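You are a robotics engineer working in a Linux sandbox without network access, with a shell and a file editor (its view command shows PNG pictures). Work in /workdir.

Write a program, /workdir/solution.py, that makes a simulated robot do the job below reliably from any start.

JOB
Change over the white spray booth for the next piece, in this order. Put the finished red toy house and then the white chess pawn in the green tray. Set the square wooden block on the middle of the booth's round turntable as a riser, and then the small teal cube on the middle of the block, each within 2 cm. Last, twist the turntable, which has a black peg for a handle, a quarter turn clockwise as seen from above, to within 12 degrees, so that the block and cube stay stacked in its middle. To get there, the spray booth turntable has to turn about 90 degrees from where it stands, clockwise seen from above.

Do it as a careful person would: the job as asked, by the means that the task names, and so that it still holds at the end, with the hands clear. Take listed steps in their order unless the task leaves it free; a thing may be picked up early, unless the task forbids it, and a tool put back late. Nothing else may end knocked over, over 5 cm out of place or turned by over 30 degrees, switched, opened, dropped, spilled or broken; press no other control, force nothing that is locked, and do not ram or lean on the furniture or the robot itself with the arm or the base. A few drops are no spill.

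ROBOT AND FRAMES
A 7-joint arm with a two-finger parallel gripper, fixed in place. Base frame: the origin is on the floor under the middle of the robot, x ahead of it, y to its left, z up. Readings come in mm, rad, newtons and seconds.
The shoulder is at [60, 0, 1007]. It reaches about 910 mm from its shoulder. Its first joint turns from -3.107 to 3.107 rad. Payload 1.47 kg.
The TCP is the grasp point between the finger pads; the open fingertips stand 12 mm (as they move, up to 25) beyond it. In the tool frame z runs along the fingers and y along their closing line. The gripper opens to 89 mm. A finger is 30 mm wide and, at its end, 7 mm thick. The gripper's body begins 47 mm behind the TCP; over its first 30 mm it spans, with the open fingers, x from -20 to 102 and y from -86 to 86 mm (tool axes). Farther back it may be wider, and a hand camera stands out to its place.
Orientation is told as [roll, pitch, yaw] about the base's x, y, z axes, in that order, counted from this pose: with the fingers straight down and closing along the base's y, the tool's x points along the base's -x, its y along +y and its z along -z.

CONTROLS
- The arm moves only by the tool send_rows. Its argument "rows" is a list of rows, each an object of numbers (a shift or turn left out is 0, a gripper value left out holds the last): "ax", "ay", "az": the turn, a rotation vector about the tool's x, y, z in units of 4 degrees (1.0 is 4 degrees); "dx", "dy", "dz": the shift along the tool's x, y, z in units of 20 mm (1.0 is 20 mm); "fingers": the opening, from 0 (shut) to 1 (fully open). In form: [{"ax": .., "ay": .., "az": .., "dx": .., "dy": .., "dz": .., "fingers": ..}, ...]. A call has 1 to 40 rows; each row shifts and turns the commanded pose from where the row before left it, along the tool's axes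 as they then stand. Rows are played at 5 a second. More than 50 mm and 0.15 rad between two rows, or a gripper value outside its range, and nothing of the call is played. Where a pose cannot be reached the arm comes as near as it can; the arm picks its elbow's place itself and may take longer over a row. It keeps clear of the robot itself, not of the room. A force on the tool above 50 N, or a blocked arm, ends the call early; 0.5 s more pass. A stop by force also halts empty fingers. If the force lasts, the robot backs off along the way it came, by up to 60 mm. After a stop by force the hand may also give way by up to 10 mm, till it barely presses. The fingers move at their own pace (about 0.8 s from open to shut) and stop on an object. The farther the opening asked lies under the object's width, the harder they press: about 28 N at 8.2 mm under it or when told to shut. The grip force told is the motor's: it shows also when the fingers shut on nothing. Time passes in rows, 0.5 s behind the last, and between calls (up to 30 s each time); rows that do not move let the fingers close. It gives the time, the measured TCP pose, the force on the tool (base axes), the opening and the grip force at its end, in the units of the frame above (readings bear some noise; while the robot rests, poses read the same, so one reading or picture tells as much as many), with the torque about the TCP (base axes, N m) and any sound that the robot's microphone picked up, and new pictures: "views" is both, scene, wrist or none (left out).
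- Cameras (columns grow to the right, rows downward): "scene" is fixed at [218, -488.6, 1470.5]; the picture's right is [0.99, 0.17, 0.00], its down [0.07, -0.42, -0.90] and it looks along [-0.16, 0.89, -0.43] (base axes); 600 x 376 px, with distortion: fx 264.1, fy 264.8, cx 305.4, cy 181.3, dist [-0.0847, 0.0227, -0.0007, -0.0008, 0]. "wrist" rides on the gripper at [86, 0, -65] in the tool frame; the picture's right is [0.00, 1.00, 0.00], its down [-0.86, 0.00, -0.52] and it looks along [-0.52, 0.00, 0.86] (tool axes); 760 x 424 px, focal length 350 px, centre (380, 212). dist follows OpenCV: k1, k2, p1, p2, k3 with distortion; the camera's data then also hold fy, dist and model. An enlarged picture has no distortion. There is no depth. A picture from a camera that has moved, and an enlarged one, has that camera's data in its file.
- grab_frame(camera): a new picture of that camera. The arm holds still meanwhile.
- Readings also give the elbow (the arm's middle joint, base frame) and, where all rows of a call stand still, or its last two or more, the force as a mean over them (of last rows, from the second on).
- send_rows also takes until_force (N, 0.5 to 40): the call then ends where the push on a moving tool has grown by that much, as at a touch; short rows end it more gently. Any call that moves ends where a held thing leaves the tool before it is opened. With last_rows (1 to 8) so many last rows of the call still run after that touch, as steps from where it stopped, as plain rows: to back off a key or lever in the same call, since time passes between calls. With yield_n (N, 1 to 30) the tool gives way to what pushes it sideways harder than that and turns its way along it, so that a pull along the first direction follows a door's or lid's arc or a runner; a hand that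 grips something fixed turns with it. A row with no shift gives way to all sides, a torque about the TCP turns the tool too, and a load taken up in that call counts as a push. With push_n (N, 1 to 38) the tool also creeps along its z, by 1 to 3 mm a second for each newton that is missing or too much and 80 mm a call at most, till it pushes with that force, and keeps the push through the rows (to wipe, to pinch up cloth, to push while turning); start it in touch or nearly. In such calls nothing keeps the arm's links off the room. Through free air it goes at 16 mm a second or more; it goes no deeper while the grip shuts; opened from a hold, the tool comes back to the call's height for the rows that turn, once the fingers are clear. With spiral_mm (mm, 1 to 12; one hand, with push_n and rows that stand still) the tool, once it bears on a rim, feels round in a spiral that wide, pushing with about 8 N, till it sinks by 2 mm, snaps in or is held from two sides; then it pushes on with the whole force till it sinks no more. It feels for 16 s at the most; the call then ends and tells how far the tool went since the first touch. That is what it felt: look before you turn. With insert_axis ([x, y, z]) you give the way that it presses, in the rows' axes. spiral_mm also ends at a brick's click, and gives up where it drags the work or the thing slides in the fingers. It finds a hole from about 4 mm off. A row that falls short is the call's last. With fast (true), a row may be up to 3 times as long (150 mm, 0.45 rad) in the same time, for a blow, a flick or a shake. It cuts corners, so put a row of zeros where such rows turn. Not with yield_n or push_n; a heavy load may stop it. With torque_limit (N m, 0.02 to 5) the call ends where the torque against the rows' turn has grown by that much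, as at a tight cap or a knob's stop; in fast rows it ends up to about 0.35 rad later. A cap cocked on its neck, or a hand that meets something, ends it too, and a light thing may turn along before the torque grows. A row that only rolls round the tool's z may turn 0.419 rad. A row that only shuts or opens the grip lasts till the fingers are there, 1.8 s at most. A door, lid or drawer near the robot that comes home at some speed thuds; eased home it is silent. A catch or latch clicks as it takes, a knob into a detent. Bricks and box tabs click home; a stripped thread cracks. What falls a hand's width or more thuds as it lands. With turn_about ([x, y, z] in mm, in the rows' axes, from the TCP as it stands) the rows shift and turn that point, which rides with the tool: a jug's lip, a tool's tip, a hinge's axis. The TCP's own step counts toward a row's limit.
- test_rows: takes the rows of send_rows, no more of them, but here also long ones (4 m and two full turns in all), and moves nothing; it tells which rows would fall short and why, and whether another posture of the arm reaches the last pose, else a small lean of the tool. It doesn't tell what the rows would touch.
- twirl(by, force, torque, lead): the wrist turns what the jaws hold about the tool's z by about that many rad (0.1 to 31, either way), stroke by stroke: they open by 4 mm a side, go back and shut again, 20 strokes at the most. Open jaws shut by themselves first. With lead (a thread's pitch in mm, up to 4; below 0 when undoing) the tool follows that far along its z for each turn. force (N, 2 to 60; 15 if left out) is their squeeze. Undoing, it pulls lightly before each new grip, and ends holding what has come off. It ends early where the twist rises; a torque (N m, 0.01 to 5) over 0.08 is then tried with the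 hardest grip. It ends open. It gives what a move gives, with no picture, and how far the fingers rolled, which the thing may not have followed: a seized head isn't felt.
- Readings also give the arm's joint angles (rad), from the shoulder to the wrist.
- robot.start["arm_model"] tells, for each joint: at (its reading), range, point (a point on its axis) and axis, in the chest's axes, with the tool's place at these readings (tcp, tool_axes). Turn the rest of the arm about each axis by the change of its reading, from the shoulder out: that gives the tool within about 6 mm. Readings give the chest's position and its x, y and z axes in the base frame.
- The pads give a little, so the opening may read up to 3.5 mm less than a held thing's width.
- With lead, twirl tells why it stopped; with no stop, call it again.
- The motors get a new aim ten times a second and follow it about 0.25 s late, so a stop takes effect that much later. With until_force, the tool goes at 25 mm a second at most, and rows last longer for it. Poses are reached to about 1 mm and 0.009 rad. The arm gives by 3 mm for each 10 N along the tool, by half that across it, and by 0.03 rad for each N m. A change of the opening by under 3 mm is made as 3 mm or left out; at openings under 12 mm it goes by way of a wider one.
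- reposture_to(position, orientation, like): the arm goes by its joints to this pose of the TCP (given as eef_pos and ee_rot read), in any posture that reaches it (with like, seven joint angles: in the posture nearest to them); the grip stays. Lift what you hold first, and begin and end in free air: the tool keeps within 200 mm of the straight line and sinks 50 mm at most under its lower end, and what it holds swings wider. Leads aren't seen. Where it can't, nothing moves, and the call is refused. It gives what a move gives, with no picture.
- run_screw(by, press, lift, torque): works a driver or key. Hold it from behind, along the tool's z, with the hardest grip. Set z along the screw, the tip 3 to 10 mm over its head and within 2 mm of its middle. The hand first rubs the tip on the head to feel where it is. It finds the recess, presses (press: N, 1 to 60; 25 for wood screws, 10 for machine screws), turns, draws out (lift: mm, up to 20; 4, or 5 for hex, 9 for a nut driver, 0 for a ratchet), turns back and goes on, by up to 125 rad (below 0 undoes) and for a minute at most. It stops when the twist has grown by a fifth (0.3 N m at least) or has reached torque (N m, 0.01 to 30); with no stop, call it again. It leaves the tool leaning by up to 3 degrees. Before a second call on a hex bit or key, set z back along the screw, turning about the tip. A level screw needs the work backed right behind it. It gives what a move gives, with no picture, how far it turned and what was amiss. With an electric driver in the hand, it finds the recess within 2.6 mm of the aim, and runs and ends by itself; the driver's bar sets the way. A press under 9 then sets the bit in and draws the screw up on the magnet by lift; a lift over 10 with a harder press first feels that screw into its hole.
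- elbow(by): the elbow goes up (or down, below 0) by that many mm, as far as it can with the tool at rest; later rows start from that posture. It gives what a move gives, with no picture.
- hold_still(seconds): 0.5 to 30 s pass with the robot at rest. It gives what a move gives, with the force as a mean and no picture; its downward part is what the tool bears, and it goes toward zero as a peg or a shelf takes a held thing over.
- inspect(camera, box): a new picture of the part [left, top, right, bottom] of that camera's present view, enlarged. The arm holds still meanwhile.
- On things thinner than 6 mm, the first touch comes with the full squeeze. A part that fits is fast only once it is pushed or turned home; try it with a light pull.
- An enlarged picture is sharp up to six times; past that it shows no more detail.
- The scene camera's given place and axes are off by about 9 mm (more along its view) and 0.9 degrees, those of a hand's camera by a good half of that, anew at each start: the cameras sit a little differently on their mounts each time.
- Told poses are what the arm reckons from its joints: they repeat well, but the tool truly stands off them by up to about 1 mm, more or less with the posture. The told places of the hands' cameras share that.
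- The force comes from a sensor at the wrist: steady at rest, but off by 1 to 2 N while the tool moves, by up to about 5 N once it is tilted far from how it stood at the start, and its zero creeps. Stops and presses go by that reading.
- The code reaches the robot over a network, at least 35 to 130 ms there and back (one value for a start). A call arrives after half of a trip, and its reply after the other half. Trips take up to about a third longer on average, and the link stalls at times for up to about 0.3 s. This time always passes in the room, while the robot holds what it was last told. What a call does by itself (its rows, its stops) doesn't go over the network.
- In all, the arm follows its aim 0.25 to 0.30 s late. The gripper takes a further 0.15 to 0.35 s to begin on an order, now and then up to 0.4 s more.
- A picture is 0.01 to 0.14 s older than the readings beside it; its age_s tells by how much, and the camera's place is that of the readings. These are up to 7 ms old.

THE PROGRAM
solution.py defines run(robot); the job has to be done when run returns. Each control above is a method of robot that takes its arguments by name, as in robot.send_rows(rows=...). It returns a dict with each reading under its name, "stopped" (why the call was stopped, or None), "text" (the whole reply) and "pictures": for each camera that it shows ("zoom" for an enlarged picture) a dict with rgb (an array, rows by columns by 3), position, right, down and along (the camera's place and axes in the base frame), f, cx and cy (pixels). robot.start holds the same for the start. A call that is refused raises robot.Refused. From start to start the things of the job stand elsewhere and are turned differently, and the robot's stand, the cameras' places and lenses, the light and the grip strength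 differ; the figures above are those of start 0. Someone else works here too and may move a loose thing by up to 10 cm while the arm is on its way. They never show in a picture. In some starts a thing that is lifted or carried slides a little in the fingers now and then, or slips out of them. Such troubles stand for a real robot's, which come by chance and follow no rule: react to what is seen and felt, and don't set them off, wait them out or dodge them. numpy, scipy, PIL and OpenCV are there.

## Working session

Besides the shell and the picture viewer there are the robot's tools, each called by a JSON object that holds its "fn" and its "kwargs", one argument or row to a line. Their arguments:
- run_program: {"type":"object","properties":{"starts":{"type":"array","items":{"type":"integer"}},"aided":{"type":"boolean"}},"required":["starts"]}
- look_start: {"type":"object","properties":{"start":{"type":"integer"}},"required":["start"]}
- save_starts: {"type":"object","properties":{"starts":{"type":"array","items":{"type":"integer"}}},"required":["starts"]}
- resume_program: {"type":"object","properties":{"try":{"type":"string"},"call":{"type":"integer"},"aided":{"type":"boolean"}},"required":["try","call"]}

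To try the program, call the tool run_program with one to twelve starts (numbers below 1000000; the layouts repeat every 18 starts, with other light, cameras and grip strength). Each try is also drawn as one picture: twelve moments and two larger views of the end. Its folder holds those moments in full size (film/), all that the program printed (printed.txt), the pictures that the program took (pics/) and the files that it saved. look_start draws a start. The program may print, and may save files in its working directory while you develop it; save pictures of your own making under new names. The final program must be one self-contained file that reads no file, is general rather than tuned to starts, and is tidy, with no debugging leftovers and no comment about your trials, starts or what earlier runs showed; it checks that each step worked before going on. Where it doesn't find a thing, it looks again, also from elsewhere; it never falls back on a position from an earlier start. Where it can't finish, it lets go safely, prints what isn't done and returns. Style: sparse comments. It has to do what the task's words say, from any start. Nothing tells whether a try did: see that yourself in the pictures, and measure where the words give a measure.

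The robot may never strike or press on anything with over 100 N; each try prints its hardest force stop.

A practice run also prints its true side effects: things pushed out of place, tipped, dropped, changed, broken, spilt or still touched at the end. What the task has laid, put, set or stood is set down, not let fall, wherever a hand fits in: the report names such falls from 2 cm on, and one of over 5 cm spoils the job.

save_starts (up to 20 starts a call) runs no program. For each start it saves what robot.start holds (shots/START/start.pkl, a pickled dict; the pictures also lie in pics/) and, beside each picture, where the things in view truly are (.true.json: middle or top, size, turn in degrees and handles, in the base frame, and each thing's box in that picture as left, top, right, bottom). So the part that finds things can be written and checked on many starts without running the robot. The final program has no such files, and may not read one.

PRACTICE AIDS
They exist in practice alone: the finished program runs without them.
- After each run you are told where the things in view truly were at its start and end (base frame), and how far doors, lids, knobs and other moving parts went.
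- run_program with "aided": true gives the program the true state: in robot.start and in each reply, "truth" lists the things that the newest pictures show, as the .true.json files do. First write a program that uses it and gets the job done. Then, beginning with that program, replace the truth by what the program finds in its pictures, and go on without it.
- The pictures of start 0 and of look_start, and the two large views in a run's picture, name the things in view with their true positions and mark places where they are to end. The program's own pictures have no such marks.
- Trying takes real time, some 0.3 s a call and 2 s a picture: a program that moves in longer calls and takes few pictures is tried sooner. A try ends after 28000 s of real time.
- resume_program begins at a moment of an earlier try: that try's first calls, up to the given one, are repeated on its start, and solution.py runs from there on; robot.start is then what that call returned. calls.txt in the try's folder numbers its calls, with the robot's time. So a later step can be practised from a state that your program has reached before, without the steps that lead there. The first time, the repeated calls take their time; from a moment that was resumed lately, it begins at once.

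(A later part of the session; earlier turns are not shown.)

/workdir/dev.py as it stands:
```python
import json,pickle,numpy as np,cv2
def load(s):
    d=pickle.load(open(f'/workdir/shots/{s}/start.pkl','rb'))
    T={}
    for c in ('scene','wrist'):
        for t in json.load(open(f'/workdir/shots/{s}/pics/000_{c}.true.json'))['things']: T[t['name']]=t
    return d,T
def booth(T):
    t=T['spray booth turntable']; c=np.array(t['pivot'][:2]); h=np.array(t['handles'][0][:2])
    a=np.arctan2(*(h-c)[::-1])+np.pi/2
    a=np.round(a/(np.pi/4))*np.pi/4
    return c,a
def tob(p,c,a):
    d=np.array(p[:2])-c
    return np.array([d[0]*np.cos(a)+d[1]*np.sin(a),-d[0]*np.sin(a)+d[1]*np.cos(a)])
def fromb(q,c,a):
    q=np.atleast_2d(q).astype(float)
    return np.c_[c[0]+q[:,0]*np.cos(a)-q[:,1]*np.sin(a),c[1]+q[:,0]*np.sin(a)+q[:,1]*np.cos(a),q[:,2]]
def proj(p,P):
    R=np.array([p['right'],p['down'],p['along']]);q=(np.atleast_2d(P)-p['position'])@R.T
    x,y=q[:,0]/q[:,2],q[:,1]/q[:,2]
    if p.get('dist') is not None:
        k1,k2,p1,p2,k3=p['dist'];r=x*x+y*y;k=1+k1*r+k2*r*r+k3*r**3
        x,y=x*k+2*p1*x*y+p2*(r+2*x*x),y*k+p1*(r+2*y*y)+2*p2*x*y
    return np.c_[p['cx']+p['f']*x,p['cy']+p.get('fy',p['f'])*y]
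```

```bash
cd /workdir; cat > kin.py <<'E'
import numpy as np
from scipy.spatial.transform import Rotation as Rot
R0=np.diag([-1.,1,-1])
def ori(h,t):
    z=np.array([np.sin(t)*np.cos(h),np.sin(t)*np.sin(h),-np.cos(t)]);x=np.array([np.cos(t)*np.cos(h),np.cos(t)*np.sin(h),np.sin(t)])
    return np.c_[x,np.cross(z,x),z]
def rot(a,t):
    K=np.array([[0,-a[2],a[1]],[a[2],0,-a[0]],[-a[1],a[0],0]]);return np.eye(3)+np.sin(t)*K+(1-np.cos(t))*K@K
class Kin:
    def __init__(s,st):
        m=st['arm_model'];C=np.array(st['chest axes']).T;o=np.array(st['chest position'])
        s.at=np.array(m['at']);s.P=np.array(m['point'])@C.T+o;s.A=np.array(m['axis'])@C.T;s.A/=np.linalg.norm(s.A,axis=1)[:,None]
        s.tcp=C@m['tcp']+o;s.R=C@np.array(m['tool_axes']).T;s.lim=np.array(m['range'])
    def fk(s,q):
        R=np.eye(3);t=np.zeros(3);P=[];A=[]
        for i in range(7):
            P.append(R@s.P[i]+t);A.append(R@s.A[i])
            r=rot(s.A[i],q[i]-s.at[i]);t=t+R@(s.P[i]-r@s.P[i]);R=R@r
        return R@s.tcp+t,R@s.R,np.array(P),np.array(A)
    def ik(s,p,R,q,fix=(2,)):
        q=np.array(q,float);fr=[i for i in range(7) if i not in fix]
        for it in range(100):
            p1,R1,P,A=s.fk(q);e=np.r_[p-p1,300*Rot.from_matrix(R@R1.T).as_rotvec()]
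            if np.linalg.norm(e)<.1: break
            J=np.vstack([np.cross(A,p1-P).T,300*A.T])[:,fr]
            d=np.linalg.solve(J.T@J+100*np.eye(len(fr)),J.T@e);q[fr]+=d*min(1,.4/abs(d).max())
        return q,np.linalg.norm(e)
E
python3 - <<'E'
from dev import *;from kin import *
np.set_printoptions(suppress=True,precision=2,linewidth=150)
d,T=load(2);c,a=booth(T);K=Kin(d)
p,R,P,A=K.fk(np.zeros(7));print(p,R,P,A,sep='\n')
p=fromb([-310,0,1120],c,a)[0];h=np.arctan2(p[1],p[0]-60)
print(p,h,K.ik(p,ori(h,np.radians(25)),[h,-.7,0,.9,0,1.2,0]))
for r in (250,300,350,400,450,500):
  for z in (930,1050,1150):
    print(r,z,*[K.ik(np.array([60+r,0,z]),ori(0,np.radians(t)),[0,-.7,0,.9,0,1.2,0])[0][[1,3,5]] for t in (0,15,30,45)])
E
```

```text
[ -41.28   -0.1  1889.32]
[[-1. -0. -0.]
 [ 0. -1. -0.]
 [-0. -0.  1.]]
[[  59.9    -0.01 1007.  ]
 [  59.9    -0.01 1007.  ]
 [  59.92    0.01 1299.97]
 [ 112.35   -0.03 1300.01]
 [  34.81   -0.05 1642.52]
 [  34.81   -0.05 1642.52]
 [ -41.23   -0.08 1739.52]]
[[ 0.  0.  1.]
 [ 0.  1.  0.]
 [ 0. -0.  1.]
 [ 0.  1.  0.]
 [-0. -0.  1.]
 [ 0.  1.  0.]
 [-0. -0.  1.]]
[ 211.8  353.8 1120. ] 1.16549949145489 (array([ 1.17, -0.66,  0.  ,  2.33,  0.  ,  1.03, -0.  ]), np.float64(0.0014127732354117604))
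250 930 [-0.78  2.79  1.13] [-1.09  3.    0.97] [-1.51  3.22  0.91] [-2.86  3.54  1.68]
250 1050 [-0.8   2.46  1.49] [-1.06  2.65  1.3 ] [-1.35  2.85  1.13] [-1.69  3.05  0.99]
250 1150 [-0.71  2.11  1.74] [-0.94  2.3   1.52] [-1.19  2.51  1.3 ] [-1.44  2.72  1.08]
300 930 [-0.56  2.66  1.04] [-0.8   2.88  0.8 ] [-1.05  3.11  0.56] [-1.31  3.34  0.33]
300 1050 [-0.62  2.35  1.41] [-0.86  2.56  1.17] [-1.1   2.78  0.94] [-1.36  3.01  0.71]
300 1150 [-0.55  2.02  1.67] [-0.78  2.23  1.42] [-1.01  2.46  1.17] [-1.23  2.69  0.9 ]
350 930 [-0.36  2.51  0.99] [-0.56  2.75  0.69] [-0.72  2.97  0.36] [-0.76  3.17 -0.06]
350 1050 [-0.44  2.23  1.35] [-0.66  2.46  1.08] [-0.87  2.69  0.8 ] [-1.05  2.92  0.49]
350 1150 [-0.39  1.9   1.63] [-0.61  2.14  1.35] [-0.83  2.39  1.06] [-1.02  2.63  0.75]
400 930 [-0.19  2.35  0.98] [-0.36  2.6   0.64] [-0.47  2.83  0.27] [-0.46  3.01 -0.2 ]
400 1050 [-0.27  2.08  1.33] [-0.48  2.33  1.02] [-0.66  2.58  0.7 ] [-0.79  2.81  0.33]
400 1150 [-0.23  1.75  1.61] [-0.45  2.03  1.3 ] [-0.65  2.29  0.98] [-0.82  2.54  0.64]
450 930 [-0.02  2.18  0.99] [-0.18  2.44  0.63] [-0.28  2.67  0.23] [-0.25  2.85 -0.24]
450 1050 [-0.1   1.91  1.33] [-0.3   2.19  0.99] [-0.46  2.45  0.63] [-0.56  2.68  0.24]
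450 1150 [-0.06  1.58  1.62] [-0.29  1.89  1.28] [-0.48  2.17  0.92] [-0.63  2.43  0.55]
500 930 [0.14 1.99 1.02] [-0.02  2.26  0.64] [-0.11  2.5   0.22] [-0.08  2.68 -0.24]
500 1050 [0.07 1.72 1.35] [-0.13  2.03  0.98] [-0.28  2.3   0.6 ] [-0.36  2.53  0.19]
500 1150 [0.13 1.36 1.65] [-0.12  1.73  1.27] [-0.31  2.04  0.89] [-0.44  2.3   0.5 ]
```

```bash
cd /workdir; cat > ex1.py <<'E'
import pickle
def run(robot):
    st=[robot.start]; log=[]; K=Kin(robot.start)
    T={t['name']:t for t in robot.start['truth']}
    tt=T['spray booth turntable']; c=np.array(tt['pivot'][:2]); hh=np.array(tt['handles'][0][:2])
    a=np.arctan2(*(hh-c)[::-1])+np.pi/2
    def B(u,v,z): return np.array([c[0]+u*np.cos(a)-v*np.sin(a),c[1]+u*np.sin(a)+v*np.cos(a),z])
    def rec(r,tag):
        st[0]=r; print(tag,r['t'],r['eef_pos'],r['ee_rot'],r['joint angles'],r['elbow'],r['wrist_force'],r['stopped'])
        log.append((tag,r))
    def pose(): return np.array(st[0]['eef_pos']),Rot.from_euler('xyz',st[0]['ee_rot']).as_matrix()@R0
    def go(p,R,tag,step=30,**k):
        p0,Ra=pose(); w=Rot.from_matrix(Ra.T@R).as_rotvec()
        n=int(max(1,np.ceil(np.linalg.norm(p-p0)/step),np.ceil(np.linalg.norm(w)/.12)))
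        rows=[]
        for i in range(n):
            d=(Ra@Rot.from_rotvec(w*i/n).as_matrix()).T@(p-p0)/n/20; r=np.degrees(w/n)/4
            rows.append(dict(dx=d[0],dy=d[1],dz=d[2],ax=r[0],ay=r[1],az=r[2]))
        rows=[{a:float(b) for a,b in r.items()} for r in rows]
        if tag=='left': print(robot.test_rows(rows=rows))
        rec(robot.send_rows(rows=rows,**k),tag)
        p1,R1=pose(); print('   err',np.round(p1-p,1),np.degrees(Rot.from_matrix(R1.T@R).magnitude()),'q3=0:',np.round(K.ik(p,R,[head(p),-.5,0,2.3,0,1,0])[0],2))
    def head(p): return np.arctan2(p[1],p[0]-60)
    S=np.array([60,0,0.])
    p,R=pose(); d=(p-S)[:2]; az=np.arctan2(d[1],d[0])
    go(np.array([60+300*np.cos(az),300*np.sin(az),1170]),R,'back')
    p=B(-310,0,1120); h=head(p); R=ori(h,np.radians(25))
    q=K.ik(p,R,[h,-.5,0,2.3,0,1,0])[0]
    try:
        r=robot.reposture_to(position=p.tolist(),orientation=Rot.from_matrix(R@R0).as_euler('xyz').tolist(),like=q.tolist()); rec(r,'repost'); print(r['text'])
    except robot.Refused as e:
        print(e)
        p0,Ra=pose()
        go(p0,ori(az+np.pi/2*np.sign(st[0]['joint angles'][6])*-1,0),'spin')
        go(p0,ori(az,0),'spin')
        go(p,R,'there')
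    r=robot.grab_frame(camera='wrist'); print(r.keys(), r['text'])
    p=B(-290,250,1120); go(p,ori(head(p),np.radians(31)),'left',views='both')
    p=B(-290,-200,1120); go(p,ori(head(p),np.radians(31)),'right',views='both')
    p=B(-150,0,1080); go(p,ori(head(p),np.radians(45)),'in',views='both')
    hp=np.array(T['toy house']['centre']); h=head(hp); R=ori(h,np.radians(35))
    go(hp-R[:,2]*90,R,'house',views='both')
    go(hp-R[:,2]*90+[0,0,0],ori(h,np.radians(55)),'house2',views='both')
    go(hp+[-120*np.cos(h),-120*np.sin(h),50],ori(h,np.radians(65)),'house3',views='both')
    p=B(-200,0,1060); go(p,ori(head(p),np.radians(35)),'out',views='none')
    for n in ('chess pawn','wooden block','test cube','green tray'):
        hp=np.array(T[n]['centre']); h=head(hp); R=ori(h,np.radians(25))
        go(hp-R[:,2]*120,R,n,views='both')
    pickle.dump(log,open('log.pkl','wb'))
E
cat kin.py ex1.py > solution.py
```

```text
(no output)
```

{"fn": "run_program", "kwargs": {
  "starts": [2],
  "aided": true
}}

```text
start 2: the program ran to its end; ended at 26 s after 15 calls; force stops 0; side effects: none; picture: runs/004_start2/film.png
truly, at the start (base frame, mm): toy house middle [463.0, 505.0, 952.0], turned -60.0 degrees; green tray middle [44.0, 754.0, 917.0], turned 29.0 degrees; chess pawn middle [224.0, 457.0, 925.0], turned 47.0 degrees; wooden block middle [85.0, 535.0, 915.0], turned 156.0 degrees; spray booth turntable top top [431.0, 573.0, 930.0], turned -45.0 degrees; test cube middle [158.0, 501.0, 912.0], turned 145.0 degrees; spray booth turntable middle [432.0, 572.0, 923.0], turned to 0.0 degrees (shut 0.0, open 360.0); spray booth fan switch middle [462.0, 292.0, 1327.0], turned to -0.0 degrees (shut 0.0, open 50.0); primer sprayer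 trigger middle [578.0, 223.0, 1066.0], turned to -0.0 degrees (shut 0.0, open 20.0); primer sprayer middle [599.0, 202.0, 1006.0], turned -45.0 degrees
truly, at the end (base frame, mm): toy house middle [463.0, 505.0, 952.0], turned -60.0 degrees; green tray middle [44.0, 754.0, 917.0], turned 29.0 degrees; chess pawn middle [224.0, 457.0, 925.0], turned 47.0 degrees; wooden block middle [85.0, 535.0, 915.0], turned 156.0 degrees; spray booth turntable top top [431.0, 573.0, 930.0], turned -45.0 degrees; test cube middle [158.0, 501.0, 912.0], turned 145.0 degrees; spray booth turntable middle [432.0, 572.0, 923.0], turned to 0.0 degrees (shut 0.0, open 360.0); primed drawer middle [239.0, 591.0, 719.0], slid to 0.0 (shut 0.0, open 380.0)
truly, parts that move: spray booth turntable turns from 0 (shut) to 360 (open) degrees: 0 at the start, 0 to 0 on the way, 0 at the end; spray booth fan switch turns from 0 (shut) to 50 (open) degrees: -0 at the start, -0 to -0 on the way, -0 at the end; primer sprayer trigger turns from 0 (shut) to 20 (open) degrees: -0 at the start, -0 to -0 on the way, -0 at the end; primed drawer slides from 0 (shut) to 380 (open) mm: 0 at the start, 0 to 0 on the way, 0 at the end
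.    0.    0.77 -0.  ]
right 11.2 [369.0, 226.6, 1119.9] [0.0, 0.541, -2.499] [0.817, -0.747, -0.136, 2.436, -0.148, 0.911, 0.108] [-45.0, -122.0, 1257.0] [0.1, -0.5, 0.3] None
   err [ 1.6  0.1 -0.1] 0.42847984656000393 q3=0: [ 0.64 -0.74  0.    2.44  0.    0.91 -0.  ]
in 13.7 [326.0, 468.0, 1081.4] [0.0, 0.785, -2.089] [1.065, -0.265, -0.012, 2.351, -0.012, 0.271, 0.01] [47.9, -22.9, 1304.0] [0.2, -0.4, 0.8] None
   err [1.1 1.1 1.4] 0.12284833975817441 q3=0: [ 1.05 -0.27  0.    2.36  0.    0.27 -0.  ]
house 15.1 [431.7, 464.4, 1025.1] [-0.001, 0.616, -2.25] [0.974, 0.021, -0.079, 2.11, 0.003, 0.393, 0.002] [96.0, 46.0, 1299.2] [-0.3, -0.3, -0.1] None
   err [ 0.9 -0.3 -0.6] 0.41711966197692263 q3=0: [ 0.9   0.02  0.    2.1   0.    0.41 -0.  ]
house2 16.4 [429.5, 464.5, 1026.5] [0.002, 0.954, -2.243] [0.972, 0.007, -0.065, 2.367, 0.042, -0.188, -0.037] [94.0, 42.9, 1299.9] [0.1, -0.7, 0.0] None
   err [-1.3 -0.2  0.8] 0.3466213968245645 q3=0: [ 0.9   0.01  0.    2.37 -0.   -0.2   0.  ]
house3 17.6 [388.5, 410.4, 1000.3] [-0.002, 1.136, -2.238] [0.956, -0.038, -0.072, 2.693, -0.028, -0.649, 0.012] [87.2, 31.8, 1302.1] [-0.2, -0.5, 0.1] None
   err [ 0.4 -0.8 -1.7] 0.477182415053716 q3=0: [ 0.9  -0.04  0.    2.69 -0.   -0.64  0.  ]
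out 19.2 [289.3, 432.5, 1061.0] [0.007, 0.616, -2.061] [0.894, -0.375, 0.182, 2.393, 0.12, 0.504, -0.082] [15.1, -40.0, 1299.0] [0.5, -0.3, -0.2] None
   err [-0.3  0.9  1. ] 0.5368143700596302 q3=0: [ 1.08 -0.37  0.    2.39  0.    0.51 -0.  ]
chess pawn 20.5 [207.2, 408.8, 1033.1] [-0.007, 0.438, -1.918] [0.988, -0.473, 0.211, 2.447, 0.171, 0.724, -0.129] [2.9, -67.0, 1290.9] [-0.2, -0.6, 0.1] None
   err [ 0.3 -0.5 -0.7] 0.376119142051675 q3=0: [ 1.23 -0.46  0.    2.45  0.    0.72 -0.  ]
wooden block 22.2 [82.7, 485.1, 1023.5] [-0.002, 0.431, -1.621] [1.114, -0.288, 0.386, 2.309, 0.183, 0.675, -0.133] [26.0, -24.1, 1302.0] [0.1, -0.3, -0.6] None
   err [ 0.1  0.8 -0.3] 0.3571089957717367 q3=0: [ 1.52 -0.27  0.    2.32  0.    0.66 -0.  ]
test cube 23.4 [148.6, 450.9, 1020.9] [-0.003, 0.44, -1.763] [1.051, -0.377, 0.304, 2.403, 0.199, 0.668, -0.15] [15.9, -45.9, 1298.1] [0.1, -0.1, -0.1] None
   err [ 0.3 -0.3  0.1] 0.2912761075594728 q3=0: [ 1.38 -0.36  0.    2.4   0.    0.66 -0.  ]
green tray 26.2 [44.1, 704.1, 1025.7] [0.007, 0.438, -1.55] [1.248, 0.517, 0.469, 1.388, -0.319, 0.86, 0.178] [96.0, 182.9, 1239.0] [0.0, -0.5, -0.1] None
   err [-1.   0.8 -0.1] 0.42279235758416606 q3=0: [ 1.59  0.47  0.    1.4   0.    0.84 -0.  ]
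```

```bash
cd /workdir; head -c 2500 runs/004_start2/printed.txt; ls runs/004_start2 runs/004_start2/pics; cat runs/004_start2/calls.txt | cut -c1-200
cat >> dev.py <<'E'
def mont(files,out,cols=2,k=1.0):
    ims=[cv2.imread(f) if isinstance(f,str) else f for f in files]
    ims=[cv2.resize(i,None,fx=k,fy=k,interpolation=cv2.INTER_AREA if k<1 else cv2.INTER_CUBIC) for i in ims]
    h=max(i.shape[0] for i in ims);w=max(i.shape[1] for i in ims)
    rows=-(-len(ims)//cols);m=np.zeros((rows*h,cols*w,3),np.uint8)
    for n,i in enumerate(ims): m[n//cols*h:n//cols*h+i.shape[0],n%cols*w:n%cols*w+i.shape[1]]=i
    cv2.imwrite(out,m)
E
python3 - <<'E'
from dev import *;import glob
f=sorted(glob.glob('runs/004_start2/pics/*wrist.png'));print(f)
mont(f[-11:-5],'a.png');mont(f[-5:],'b.png')
E
```

```text
back 1.2 [313.4, 160.2, 1170.1] [0.0, -0.002, 0.0] [1.045, -0.565, -0.297, 1.937, -0.162, 1.747, -2.379] [15.9, -107.2, 1281.2] [-0.3, -0.3, -0.2] None
   err [-0.1 -0.3  0.1] 0.11459155902616465 q3=0: [ 0.56 -0.53  0.    1.94  0.    1.73 -2.58]
repost 4.6 [212.0, 353.5, 1119.4] [-0.002, 0.436, -1.98] [1.134, -0.656, 0.021, 2.335, 0.023, 1.026, -0.016] [1.1, -124.2, 1271.2] [-0.2, 0.0, 0.0] None
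t: 4.6
eef_pos: [212.0, 353.5, 1119.4]
ee_rot: [-0.002, 0.436, -1.98]
wrist_force: [-0.2, 0.0, 0.0]
wrist_torque: [0.0, -0.04, -0.01]
gripper_width: 88.9
gripper_force: 0.0
joint angles: [1.134, -0.656, 0.021, 2.335, 0.023, 1.026, -0.016]
elbow: [1.1, -124.2, 1271.2]
chest position: [-0.1, 0.0, 1007.0]
chest axes: [[1.0, 0.0, 0.0], [0.0, 1.0, 0.0], [0.0, 0.0, 1.0]]
dict_keys(['stopped', 'text', 'taken', 'truth', 'pictures']) taken
{'stopped': None, 'text': 'every row is in reach', 'every row is in reach': '', 'truth': [{'name': 'toy house', 'centre': [463.0, 505.0, 952.0], 'size': [40.0, 32.0, 44.0], 'yaw': -60.0, 'tilt': 0, 'foot_top_z': [930.0, 974.0]}, {'name': 'green tray', 'centre': [44.0, 754.0, 917.0], 'size': [200.0, 130.0, 35.0], 'yaw': 29.0, 'tilt': 0, 'foot_top_z': [900.0, 935.0]}, {'name': 'chess pawn', 'centre': [224.0, 457.0, 925.0], 'size': [30.0, 30.0, 51.0], 'yaw': 47.0, 'tilt': 0, 'foot_top_z': [900.0, 951.0]}, {'name': 'wooden block', 'centre': [85.0, 535.0, 915.0], 'size': [60.0, 60.0, 30.0], 'yaw': 156.0, 'tilt': 0, 'foot_top_z': [900.0, 930.0]}, {'name': 'spray booth turntable top', 'top': [431.0, 573.0, 930.0], 'size': [140.0, 140.0], 'yaw': -45.0}, {'name': 'test cube', 'centre': [158.0, 501.0, 912.0], 'size': [25.0, 25.0, 25.0], 'yaw': 145.0, 'tilt': 0, 'foot_top_z': [900.0, 925.0]}, {'name': 'spray booth turntable', 'centre': [432.0, 572.0, 923.0], 'handles': [[495.0, 509.0, 947.0]], 'moves': 'turns', 'axis': [0.0, 0.0, 1.0], 'pivot': [431.0, 573.0, 920.0], 'now': 0.0, 'shut_open': [0.0, 360.0]}, {'name': 'spray booth fan switch', 'centre': [462.0, 292.0, 1327.0], 'handles': [[458.0, 288.0, 1324.0]], 'moves': 'turns', 'axis': [-0.71, 0.71, 0.0], 'pivot': [470.0, 300.0, 1332.0], 'now': -0.0, 'shut_open': [0.0, 50.0]}, {'name': 'primer sprayer trigger',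 'centre': [578.0, 223.0, 1066.0], 'handles': [[573.0, 228.0, 1061.0], [573.0, 228.0, 1061.0]], 'moves': 'turns', 'axis': [-0.71, -0.71, 0.0], 'pivot': [581.0, 220.0, 1085.0], 'now': -0.0, 'shut_open': [0.0, 20.0]}, {'name': 'primer sprayer', 'centre': [599.0, 202.0, 1006.0], 'size': [98.0, 50runs/004_start2:
calls.txt
film
film.png
log.pkl
pics
printed.txt
solution.py

runs/004_start2/pics:
000_scene.json
000_scene.png
000_wrist.json
000_wrist.png
003_wrist.json
003_wrist.png
005_scene.json
005_scene.png
005_wrist.json
005_wrist.png
006_scene.json
006_scene.png
006_wrist.json
006_wrist.png
007_scene.json
007_scene.png
007_wrist.json
007_wrist.png
008_scene.json
008_scene.png
008_wrist.json
008_wrist.png
009_scene.json
009_scene.png
009_wrist.json
009_wrist.png
010_scene.json
010_scene.png
010_wrist.json
010_wrist.png
012_scene.json
012_scene.png
012_wrist.json
012_wrist.png
013_scene.json
013_scene.png
013_wrist.json
013_wrist.png
014_scene.json
014_scene.png
014_wrist.json
014_wrist.png
015_scene.json
015_scene.png
015_wrist.json
015_wrist.png
1 1.2 s send_rows
2 4.6 s reposture_to
3 4.7 s grab_frame
4 4.8 s test_rows
5 7.4 s send_rows
6 11.2 s send_rows
7 13.7 s send_rows
8 15.1 s send_rows
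9 16.4 s send_rows
10 17.6 s send_rows
11 19.2 s send_rows
12 20.5 s send_rows
13 22.2 s send_rows
14 23.4 s send_rows
15 26.2 s send_rows
['runs/004_start2/pics/000_wrist.png', 'runs/004_start2/pics/003_wrist.png', 'runs/004_start2/pics/005_wrist.png', 'runs/004_start2/pics/006_wrist.png', 'runs/004_start2/pics/007_wrist.png', 'runs/004_start2/pics/008_wrist.png', 'runs/004_start2/pics/009_wrist.png', 'runs/004_start2/pics/010_wrist.png', 'runs/004_start2/pics/012_wrist.png', 'runs/004_start2/pics/013_wrist.png', 'runs/004_start2/pics/014_wrist.png', 'runs/004_start2/pics/015_wrist.png']
```

View /workdir/a.png

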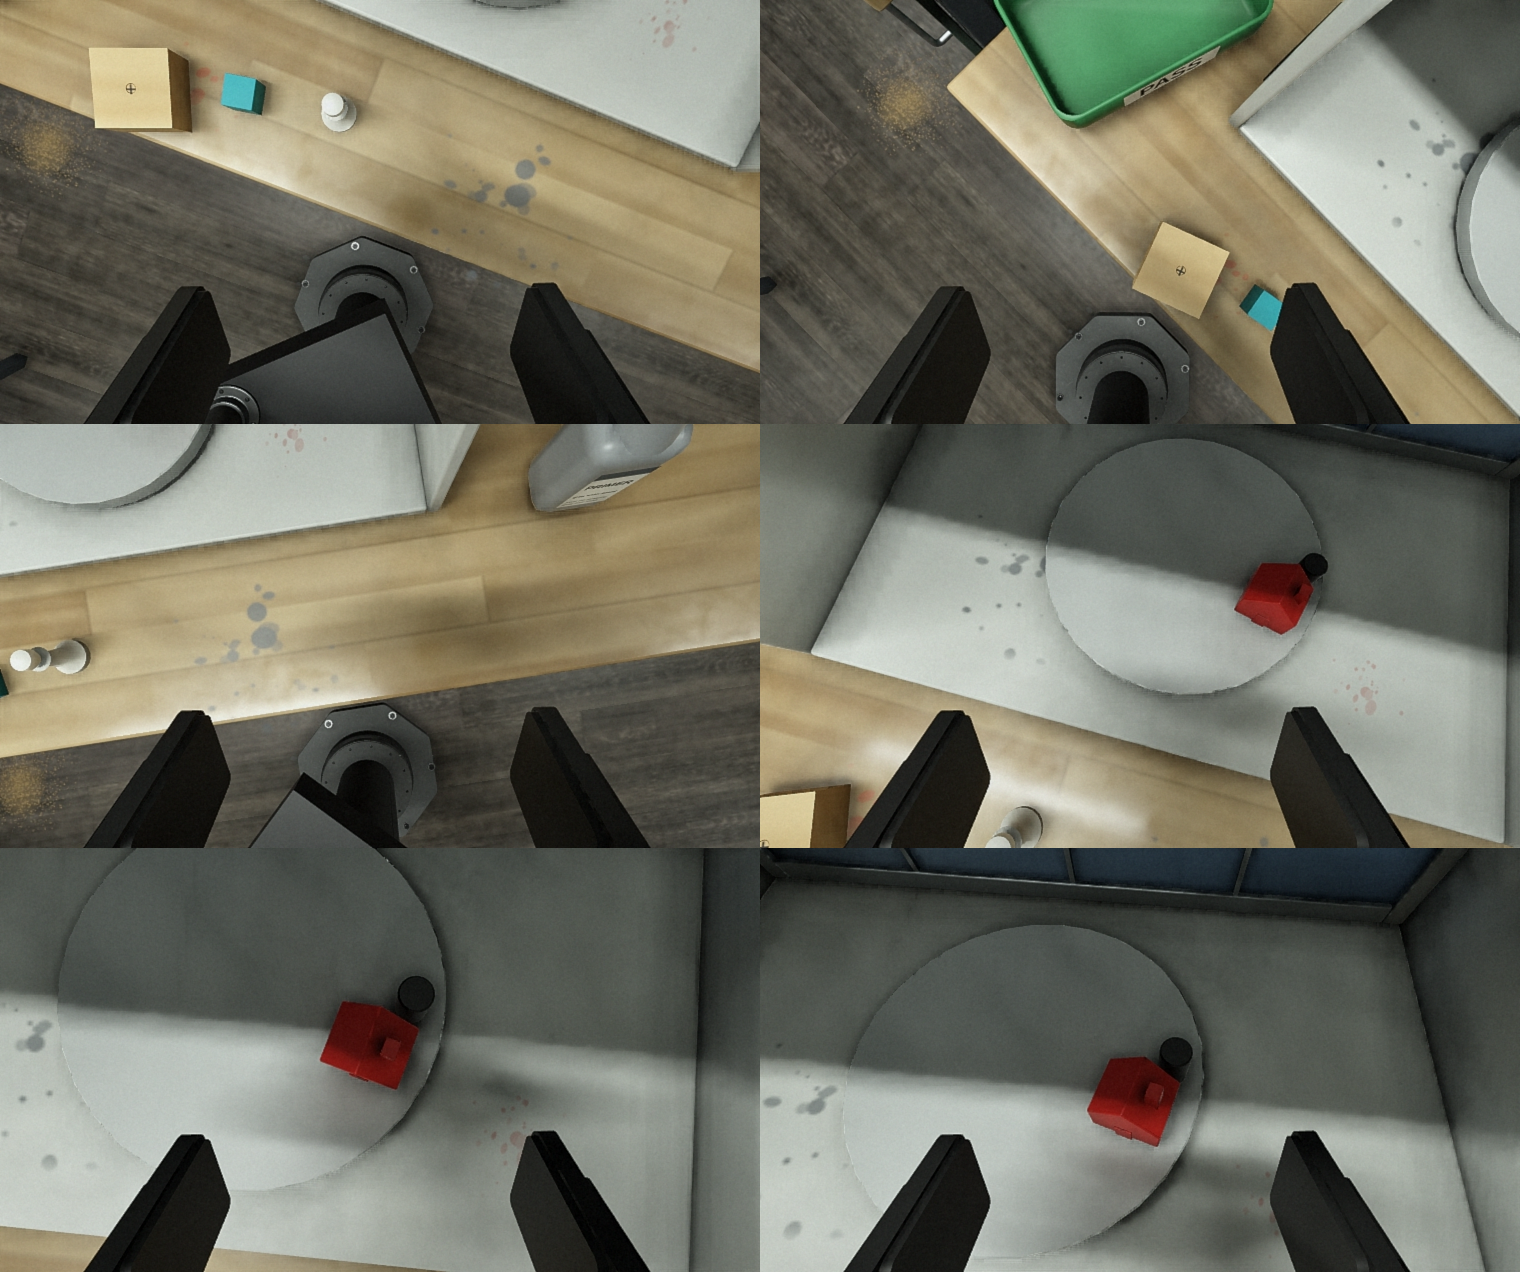

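View /workdir/b.png

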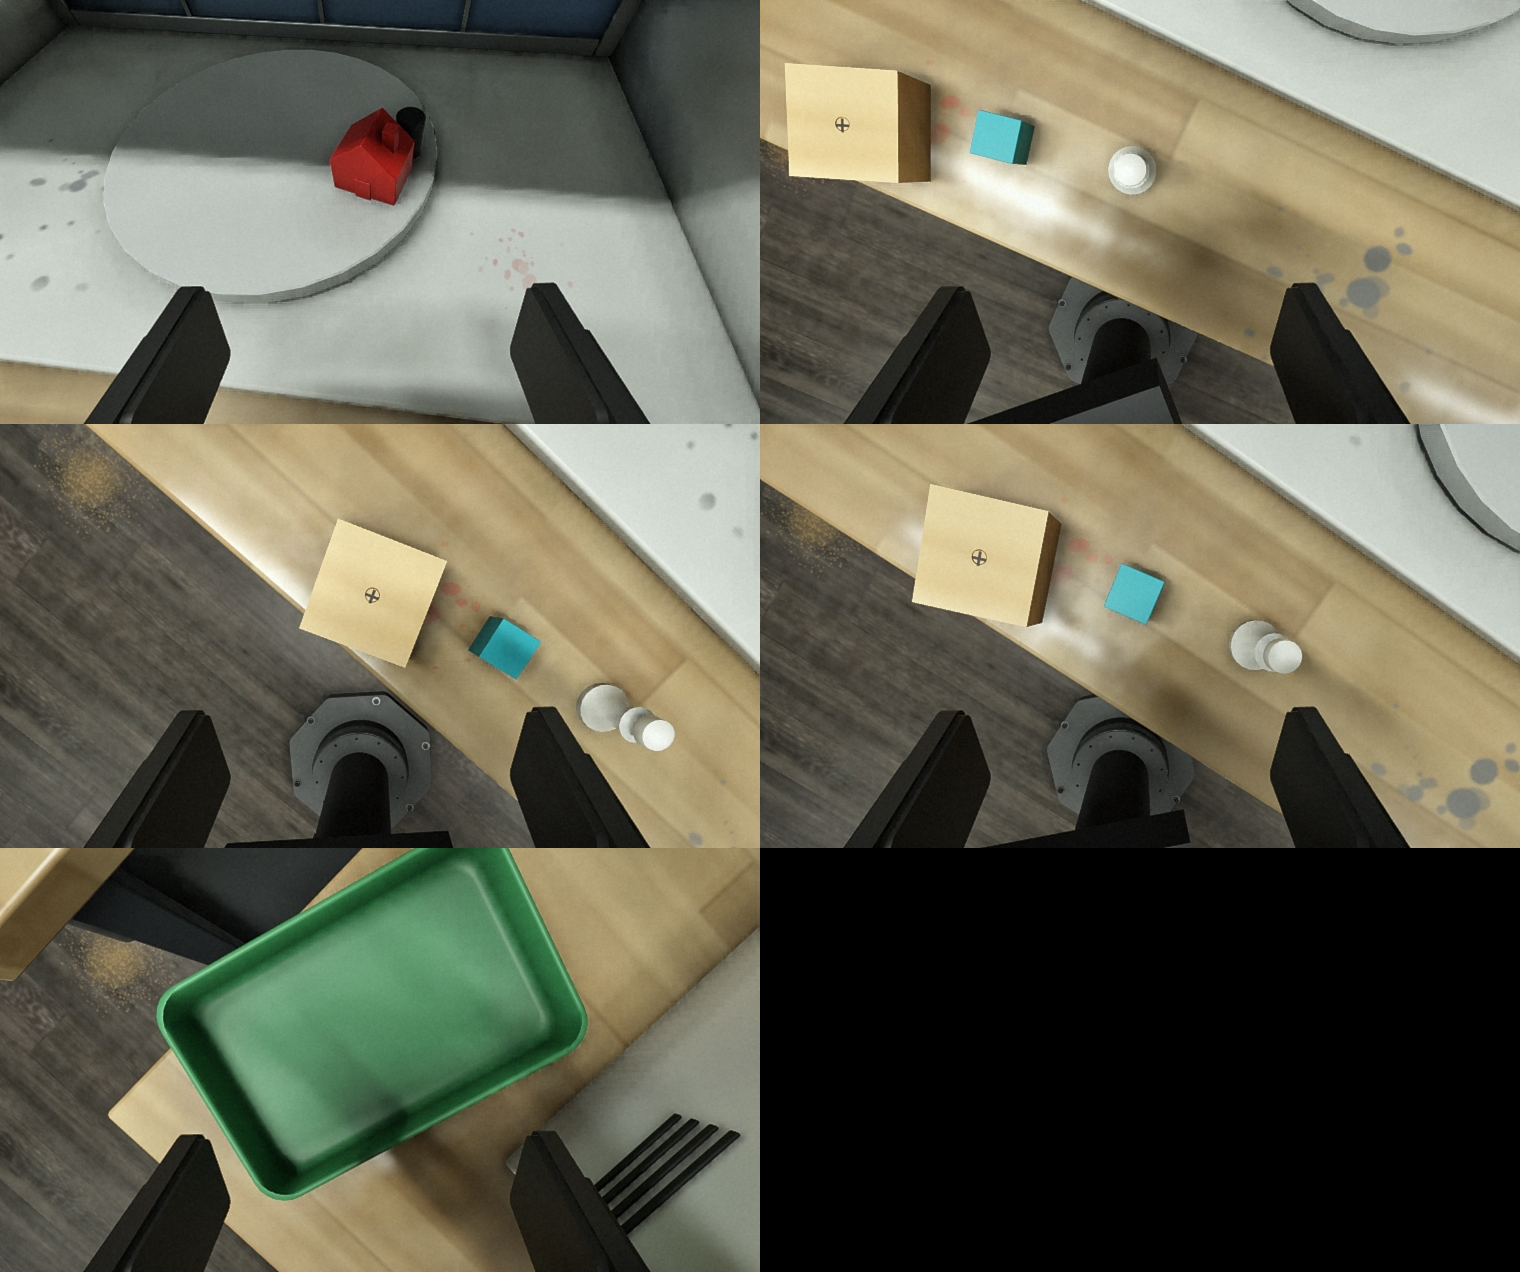

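View /workdir/runs/004_start2/film.png

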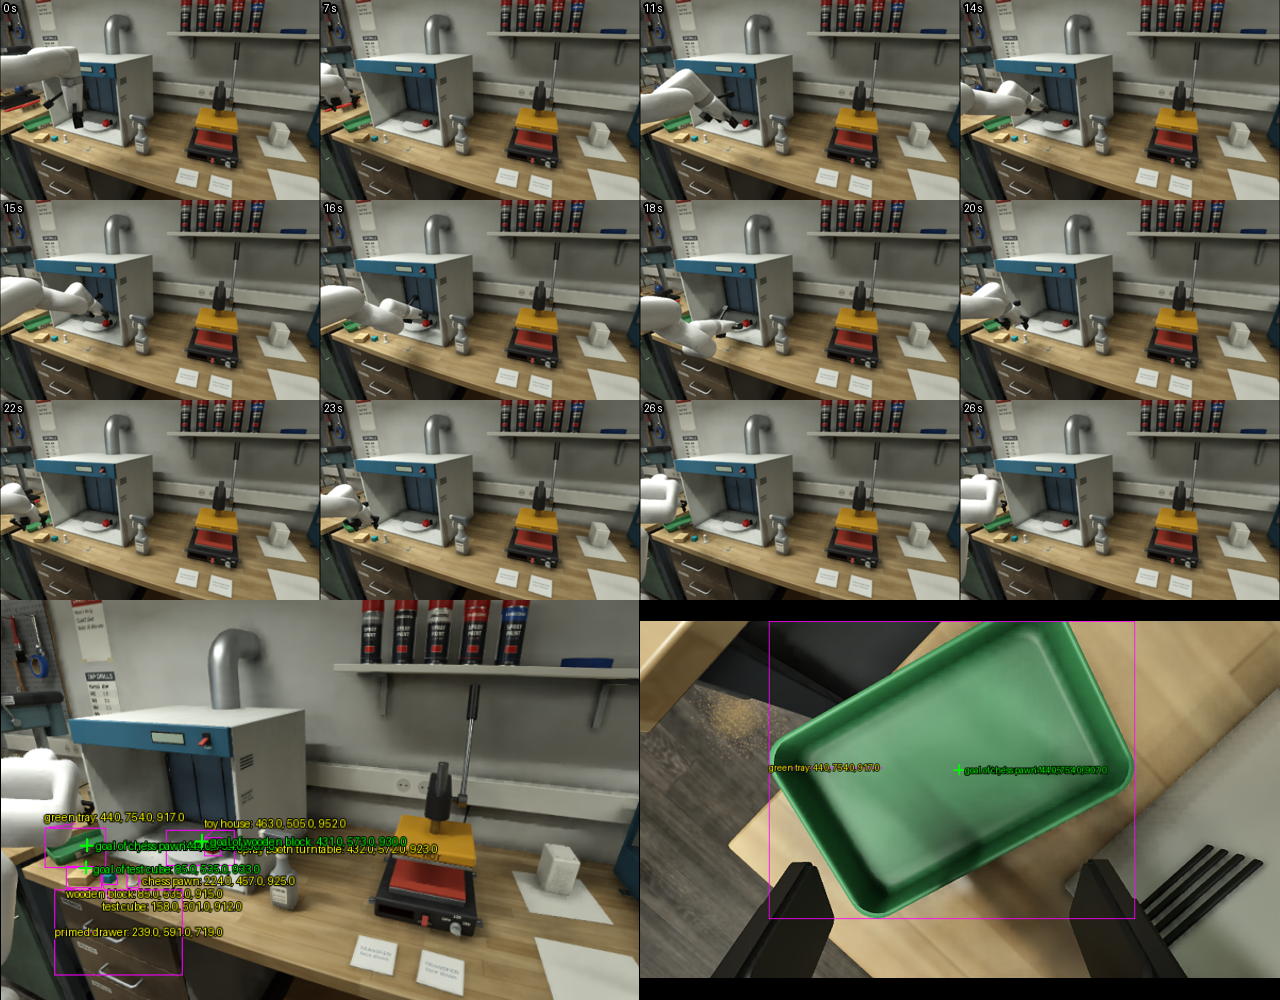

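```bash
cd /workdir; python3 - <<'E'
s=open('ex1.py').read()
i=s.index("    r=robot.grab_frame")
s=s[:i]+'''
    def pj(pic,P):
        q=np.array([pic['right'],pic['down'],pic['along']])@(np.array(P)-pic['position']);return np.array([pic['cx'],pic['cy']])+pic['f']*q[:2]/q[2]
    def zoom(cam,P,w,h):
        pic=robot.grab_frame(camera=cam)['pictures'][cam];x,y=pj(pic,P);H,W=pic['rgb'].shape[:2]
        box=[int(max(0,x-w)),int(max(0,y-h)),int(min(W,x+w)),int(min(H,y+h))]
        r=robot.inspect(camera=cam,box=box);print(box,r['pictures']['zoom']['rgb'].shape,r['pictures']['zoom']['f'])
    cam=robot.start['pictures']['scene']['position']
    p=np.array([400,120,1130.]);v=p+[0,0,100]-cam;hv=np.arctan2(v[1],v[0])
    for hh,t in ((hv+np.pi/2,0),(hv,-.0),(0.3,.5)):
        R=ori(hh,t);go(p,R,'show');zoom('scene',p-R[:,2]*130,150,110)
    for n in ('chess pawn','toy house'):
        hp=np.array(T[n]['centre']); h=head(hp) if n=='chess pawn' else 0
        if n=='chess pawn':
            go(B(-290,-100,1050),ori(h,np.radians(20)),'via')
            go(hp+[-40*np.cos(h),-40*np.sin(h),70],ori(h,np.radians(20)),n);zoom('wrist',hp,80,80)
            go(hp+[-110*np.cos(h),-110*np.sin(h),40],ori(h,np.radians(20)),n);zoom('wrist',hp,80,80)
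            go(hp+[-0*np.cos(h),-0*np.sin(h),100],ori(h,np.radians(20)),n)
            go(B(-230,100,1060),ori(0,np.radians(35)),n,views='wrist');zoom('wrist',hp,60,60)
        else:
            go(hp+[-30,0,60],ori(h,np.radians(35)),n);zoom('wrist',hp,90,90)
            go(hp+[-90,0,30],ori(h,np.radians(60)),n);zoom('wrist',hp,90,90)
            go(hp+[-30,-110,50],ori(h,np.radians(40)),n);zoom('wrist',hp,90,90)
    go(B(-150,0,1000),ori(0,np.radians(35)),'f',views='wrist')
    for f in (.7,.35,0):
        rec(robot.send_rows(rows=[dict(fingers=f)],views='wrist'),'grip');print(st[0]['gripper_width'],st[0]['gripper_force'])
    pickle.dump(log,open('log.pkl','wb'))
'''
s=s.replace("if tag=='left': print(robot.test_rows(rows=rows))","pass").replace("print(r['text'])","pass")
open('ex2.py','w').write(s)
E
cat kin.py ex2.py > solution.py
```

```text
(no output)
```

{"fn": "run_program", "kwargs": {
  "starts": [13],
  "aided": true
}}

```text
start 13: the program crashed; ended at 22 s after 22 calls; force stops 0; side effects: none; picture: runs/005_start13/film.png
truly, at the start (base frame, mm): toy house middle [608.0, 205.0, 952.0], turned 180.0 degrees; green tray middle [473.0, 534.0, 917.0], turned -92.0 degrees; chess pawn middle [460.0, -81.0, 925.0], turned 63.0 degrees; wooden block middle [401.0, 361.0, 915.0], turned -116.0 degrees; spray booth turntable top top [660.0, 150.0, 930.0], turned -90.0 degrees; test cube middle [414.0, 233.0, 912.0], turned 39.0 degrees; spray booth turntable middle [660.0, 149.0, 923.0], turned to 0.0 degrees (shut 0.0, open 360.0); spray booth fan switch middle [483.0, -70.0, 1327.0], turned to -0.0 degrees (shut 0.0, open 50.0)
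truly, at the end (base frame, mm): toy house middle [608.0, 205.0, 952.0], turned 180.0 degrees; green tray middle [473.0, 534.0, 917.0], turned -92.0 degrees; chess pawn middle [460.0, -81.0, 925.0], turned 63.0 degrees; wooden block middle [401.0, 361.0, 915.0], turned -116.0 degrees; spray booth turntable top top [660.0, 150.0, 930.0], turned -90.0 degrees; test cube middle [414.0, 233.0, 912.0], turned 39.0 degrees; spray booth turntable middle [660.0, 149.0, 923.0], turned to 0.0 degrees (shut 0.0, open 360.0); primed drawer middle [537.0, 299.0, 719.0], slid to 0.0 (shut 0.0, open 380.0); spray booth fan switch middle [483.0, -70.0, 1327.0], turned to -0.0 degrees (shut 0.0, open 50.0)
truly, parts that move: spray booth turntable turns from 0 (shut) to 360 (open) degrees: 0 at the start, 0 to 0 on the way, 0 at the end; spray booth fan switch turns from 0 (shut) to 50 (open) degrees: -0 at the start, -0 to -0 on the way, -0 at the end; primer sprayer trigger turns from 0 (shut) to 20 (open) degrees: -0 at the start, -0 to -0 on the way, -0 at the end; primed drawer slides from 0 (shut) to 380 (open) mm: 0 at the start, 0 to 0 on the way, 0 at the end
.17]
[288, 0, 588, 193] (377, 600, 3) 476.2
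show 12.7 [399.7, 118.9, 1129.6] [-0.002, 0.502, -2.842] [0.513, -0.798, -0.108, 2.412, -0.154, 1.026, 0.162] [-88.0, -89.8, 1248.8] [0.6, -0.8, 0.1] None
   err [-0.3 -1.1 -0.4] 0.1556857270998434 q3=0: [ 0.35 -0.79  0.    2.41 -0.03  1.02  0.06]
[318, 0, 600, 215] (377, 600, 3) 427.6
via 14.4 [369.8, 50.7, 1049.7] [0.0, 0.349, 2.941] [0.304, -0.853, -0.028, 2.59, -0.202, 1.101, 0.545] [-118.1, -57.1, 1239.1] [0.4, 0.0, -0.1] None
   err [-0.2  0.7 -0.3] 0.04567229522803174 q3=0: [ 0.26 -0.85  0.    2.59 -0.17  1.1   0.52]
chess pawn 16.1 [421.6, -73.6, 996.5] [-0.002, 0.349, 2.944] [0.19, -0.67, -0.353, 2.62, -0.325, 0.831, 0.25] [-77.1, -44.9, 1267.1] [0.7, 0.3, 0.1] None
   err [ 0.8 -0.5  1.5] 0.1975344543755685 q3=0: [-0.2  -0.63  0.    2.64 -0.    0.79  0.  ]
[299, 106, 459, 266] (424, 760, 3) 927.2
chess pawn 17.4 [351.5, -59.2, 964.0] [0.002, 0.353, 2.944] [0.124, -0.981, -0.309, 2.873, -0.375, 0.897, 0.288] [-152.0, -42.0, 1211.8] [-0.2, -0.2, 0.2] None
   err [-0.7 -0.  -1. ] 0.2644833439150417 q3=0: [-0.2  -0.94  0.    2.88 -0.    0.85  0.  ]
[299, 0, 459, 66] (424, 760, 3) 1662.0
chess pawn 19.1 [461.2, -81.0, 1024.8] [0.002, 0.347, 2.944] [0.236, -0.532, -0.38, 2.447, -0.283, 0.862, 0.22] [-39.1, -43.9, 1284.1] [-0.1, 0.0, -0.2] None
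   err [ 1.2  0.  -0.2] 0.18230062186221846 q3=0: [-0.2  -0.5   0.    2.46 -0.    0.83  0.  ]
chess pawn 22.1 [430.7, 251.2, 1060.1] [0.0, 0.611, 3.134] [0.367, -0.464, 0.33, 2.396, -0.354, 0.74, 0.916] [-26.9, -15.1, 1291.1] [0.1, 0.0, -0.1] None
   err [0.7 1.2 0.1] 0.4350955226915899 q3=0: [ 0.75 -0.44  0.    2.38 -0.57  0.81  1.07]
Traceback (most recent call last):
  File "solution.py", line 82, in run
    go(B(-230,100,1060),ori(0,np.radians(35)),n,views='wrist');zoom('wrist',hp,60,60)
                                                               ~~~~^^^^^^^^^^^^^^^^^^
  File "solution.py", line 70, in zoom
    r=robot.inspect(camera=cam,box=box);print(box,r['pictures']['zoom']['rgb'].shape,r['pictures']['zoom']['f'])
Refused: 809 is not a number from 0 to 760
```

```bash
cd /workdir; ls runs/005_start13/pics | grep png | tr '\n' ' '; grep ^show runs/005_start13/printed.txt
sed -i "s/,views='wrist');zoom('wrist',hp,60,60)/)/" ex2.py; sed -i "s/for hh,t in ((hv+np.pi\/2,0),(hv,-.0),(0.3,.5)):/for hh,t in ():/" ex2.py;  sed -i "s/go(hp+\[-110\*np.cos(h),-110\*np.sin(h),40\],ori(h,np.radians(20)),n)/go(hp+[-70*np.cos(h),-70*np.sin(h),30],ori(h,np.radians(50)),n)/" ex2.py; cat kin.py ex2.py > solution.py
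cat >> dev.py <<'E'
def pic(path):
    j=json.load(open(path[:-4]+'.json'));p={k:(np.array(v) if isinstance(v,list) else v) for k,v in j.items()};p['rgb']=cv2.imread(path)[...,::-1].copy();return p
E
python3 - <<'E'
from dev import *;from kin import *;import glob,re,ast
z=sorted(glob.glob('runs/005_start13/pics/*zoom*.png'));print(z)
L=[l for l in open('runs/005_start13/printed.txt') if l.startswith('show')]
out=[]
for f,l,pl in zip(z,L,(0,1,0)):
    a=[np.array(ast.literal_eval(x)) for x in re.findall(r'\[.*?\]',l)];p=a[0];R=Rot.from_euler('xyz',a[1]).as_matrix()@R0
    P=pic(f);k=1.6
    g=np.mgrid[-330:60:.5,-200:200:.5];pts=p+g[0].reshape(-1,1)*R[:,2]+g[1].reshape(-1,1)*R[:,pl]
    q=proj(P,pts).astype(np.float32).reshape(*g[0].shape,2);im=cv2.remap(P['rgb'][...,::-1].copy(),q[...,0],q[...,1],cv2.INTER_CUBIC)
    for v in range(-300,60,50): cv2.line(im,(0,(v+330)*2),(800,(v+330)*2),(0,0,255),1);cv2.putText(im,str(v),(0,(v+330)*2),0,.5,(0,255,255))
    for v in range(-150,200,50): cv2.line(im,((v+200)*2,0),((v+200)*2,800),(0,0,255),1);cv2.putText(im,str(v),((v+200)*2,775),0,.5,(0,255,255))
    out.append(im)
mont(out[:2],'a.png',2)
E
```

```text
000_scene.png 000_wrist.png 005_scene.png 006_zoom.png 008_scene.png 009_zoom.png 011_scene.png 012_zoom.png 015_wrist.png 016_zoom.png 018_wrist.png 019_zoom.png 022_wrist.png 023_wrist.png show 6.2 [400.5, 120.8, 1130.7] [-0.002, 0.004, -2.407] [0.515, -0.377, -0.134, 1.941, -0.047, 1.573, -0.346] [12.1, -35.0, 1298.9] [0.0, -0.2, 0.0] None
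show 9.8 [399.7, 120.3, 1130.6] [0.004, 0.002, 2.309] [0.234, -0.374, 0.084, 1.939, 0.026, 1.578, 1.143] [2.1, -8.9, 1299.0] [-0.1, 0.1, 0.0] None
show 12.7 [399.7, 118.9, 1129.6] [-0.002, 0.502, -2.842] [0.513, -0.798, -0.108, 2.412, -0.154, 1.026, 0.162] [-88.0, -89.8, 1248.8] [0.6, -0.8, 0.1] None
['runs/005_start13/pics/006_zoom.png', 'runs/005_start13/pics/009_zoom.png', 'runs/005_start13/pics/012_zoom.png', 'runs/005_start13/pics/016_zoom.png', 'runs/005_start13/pics/019_zoom.png']
```

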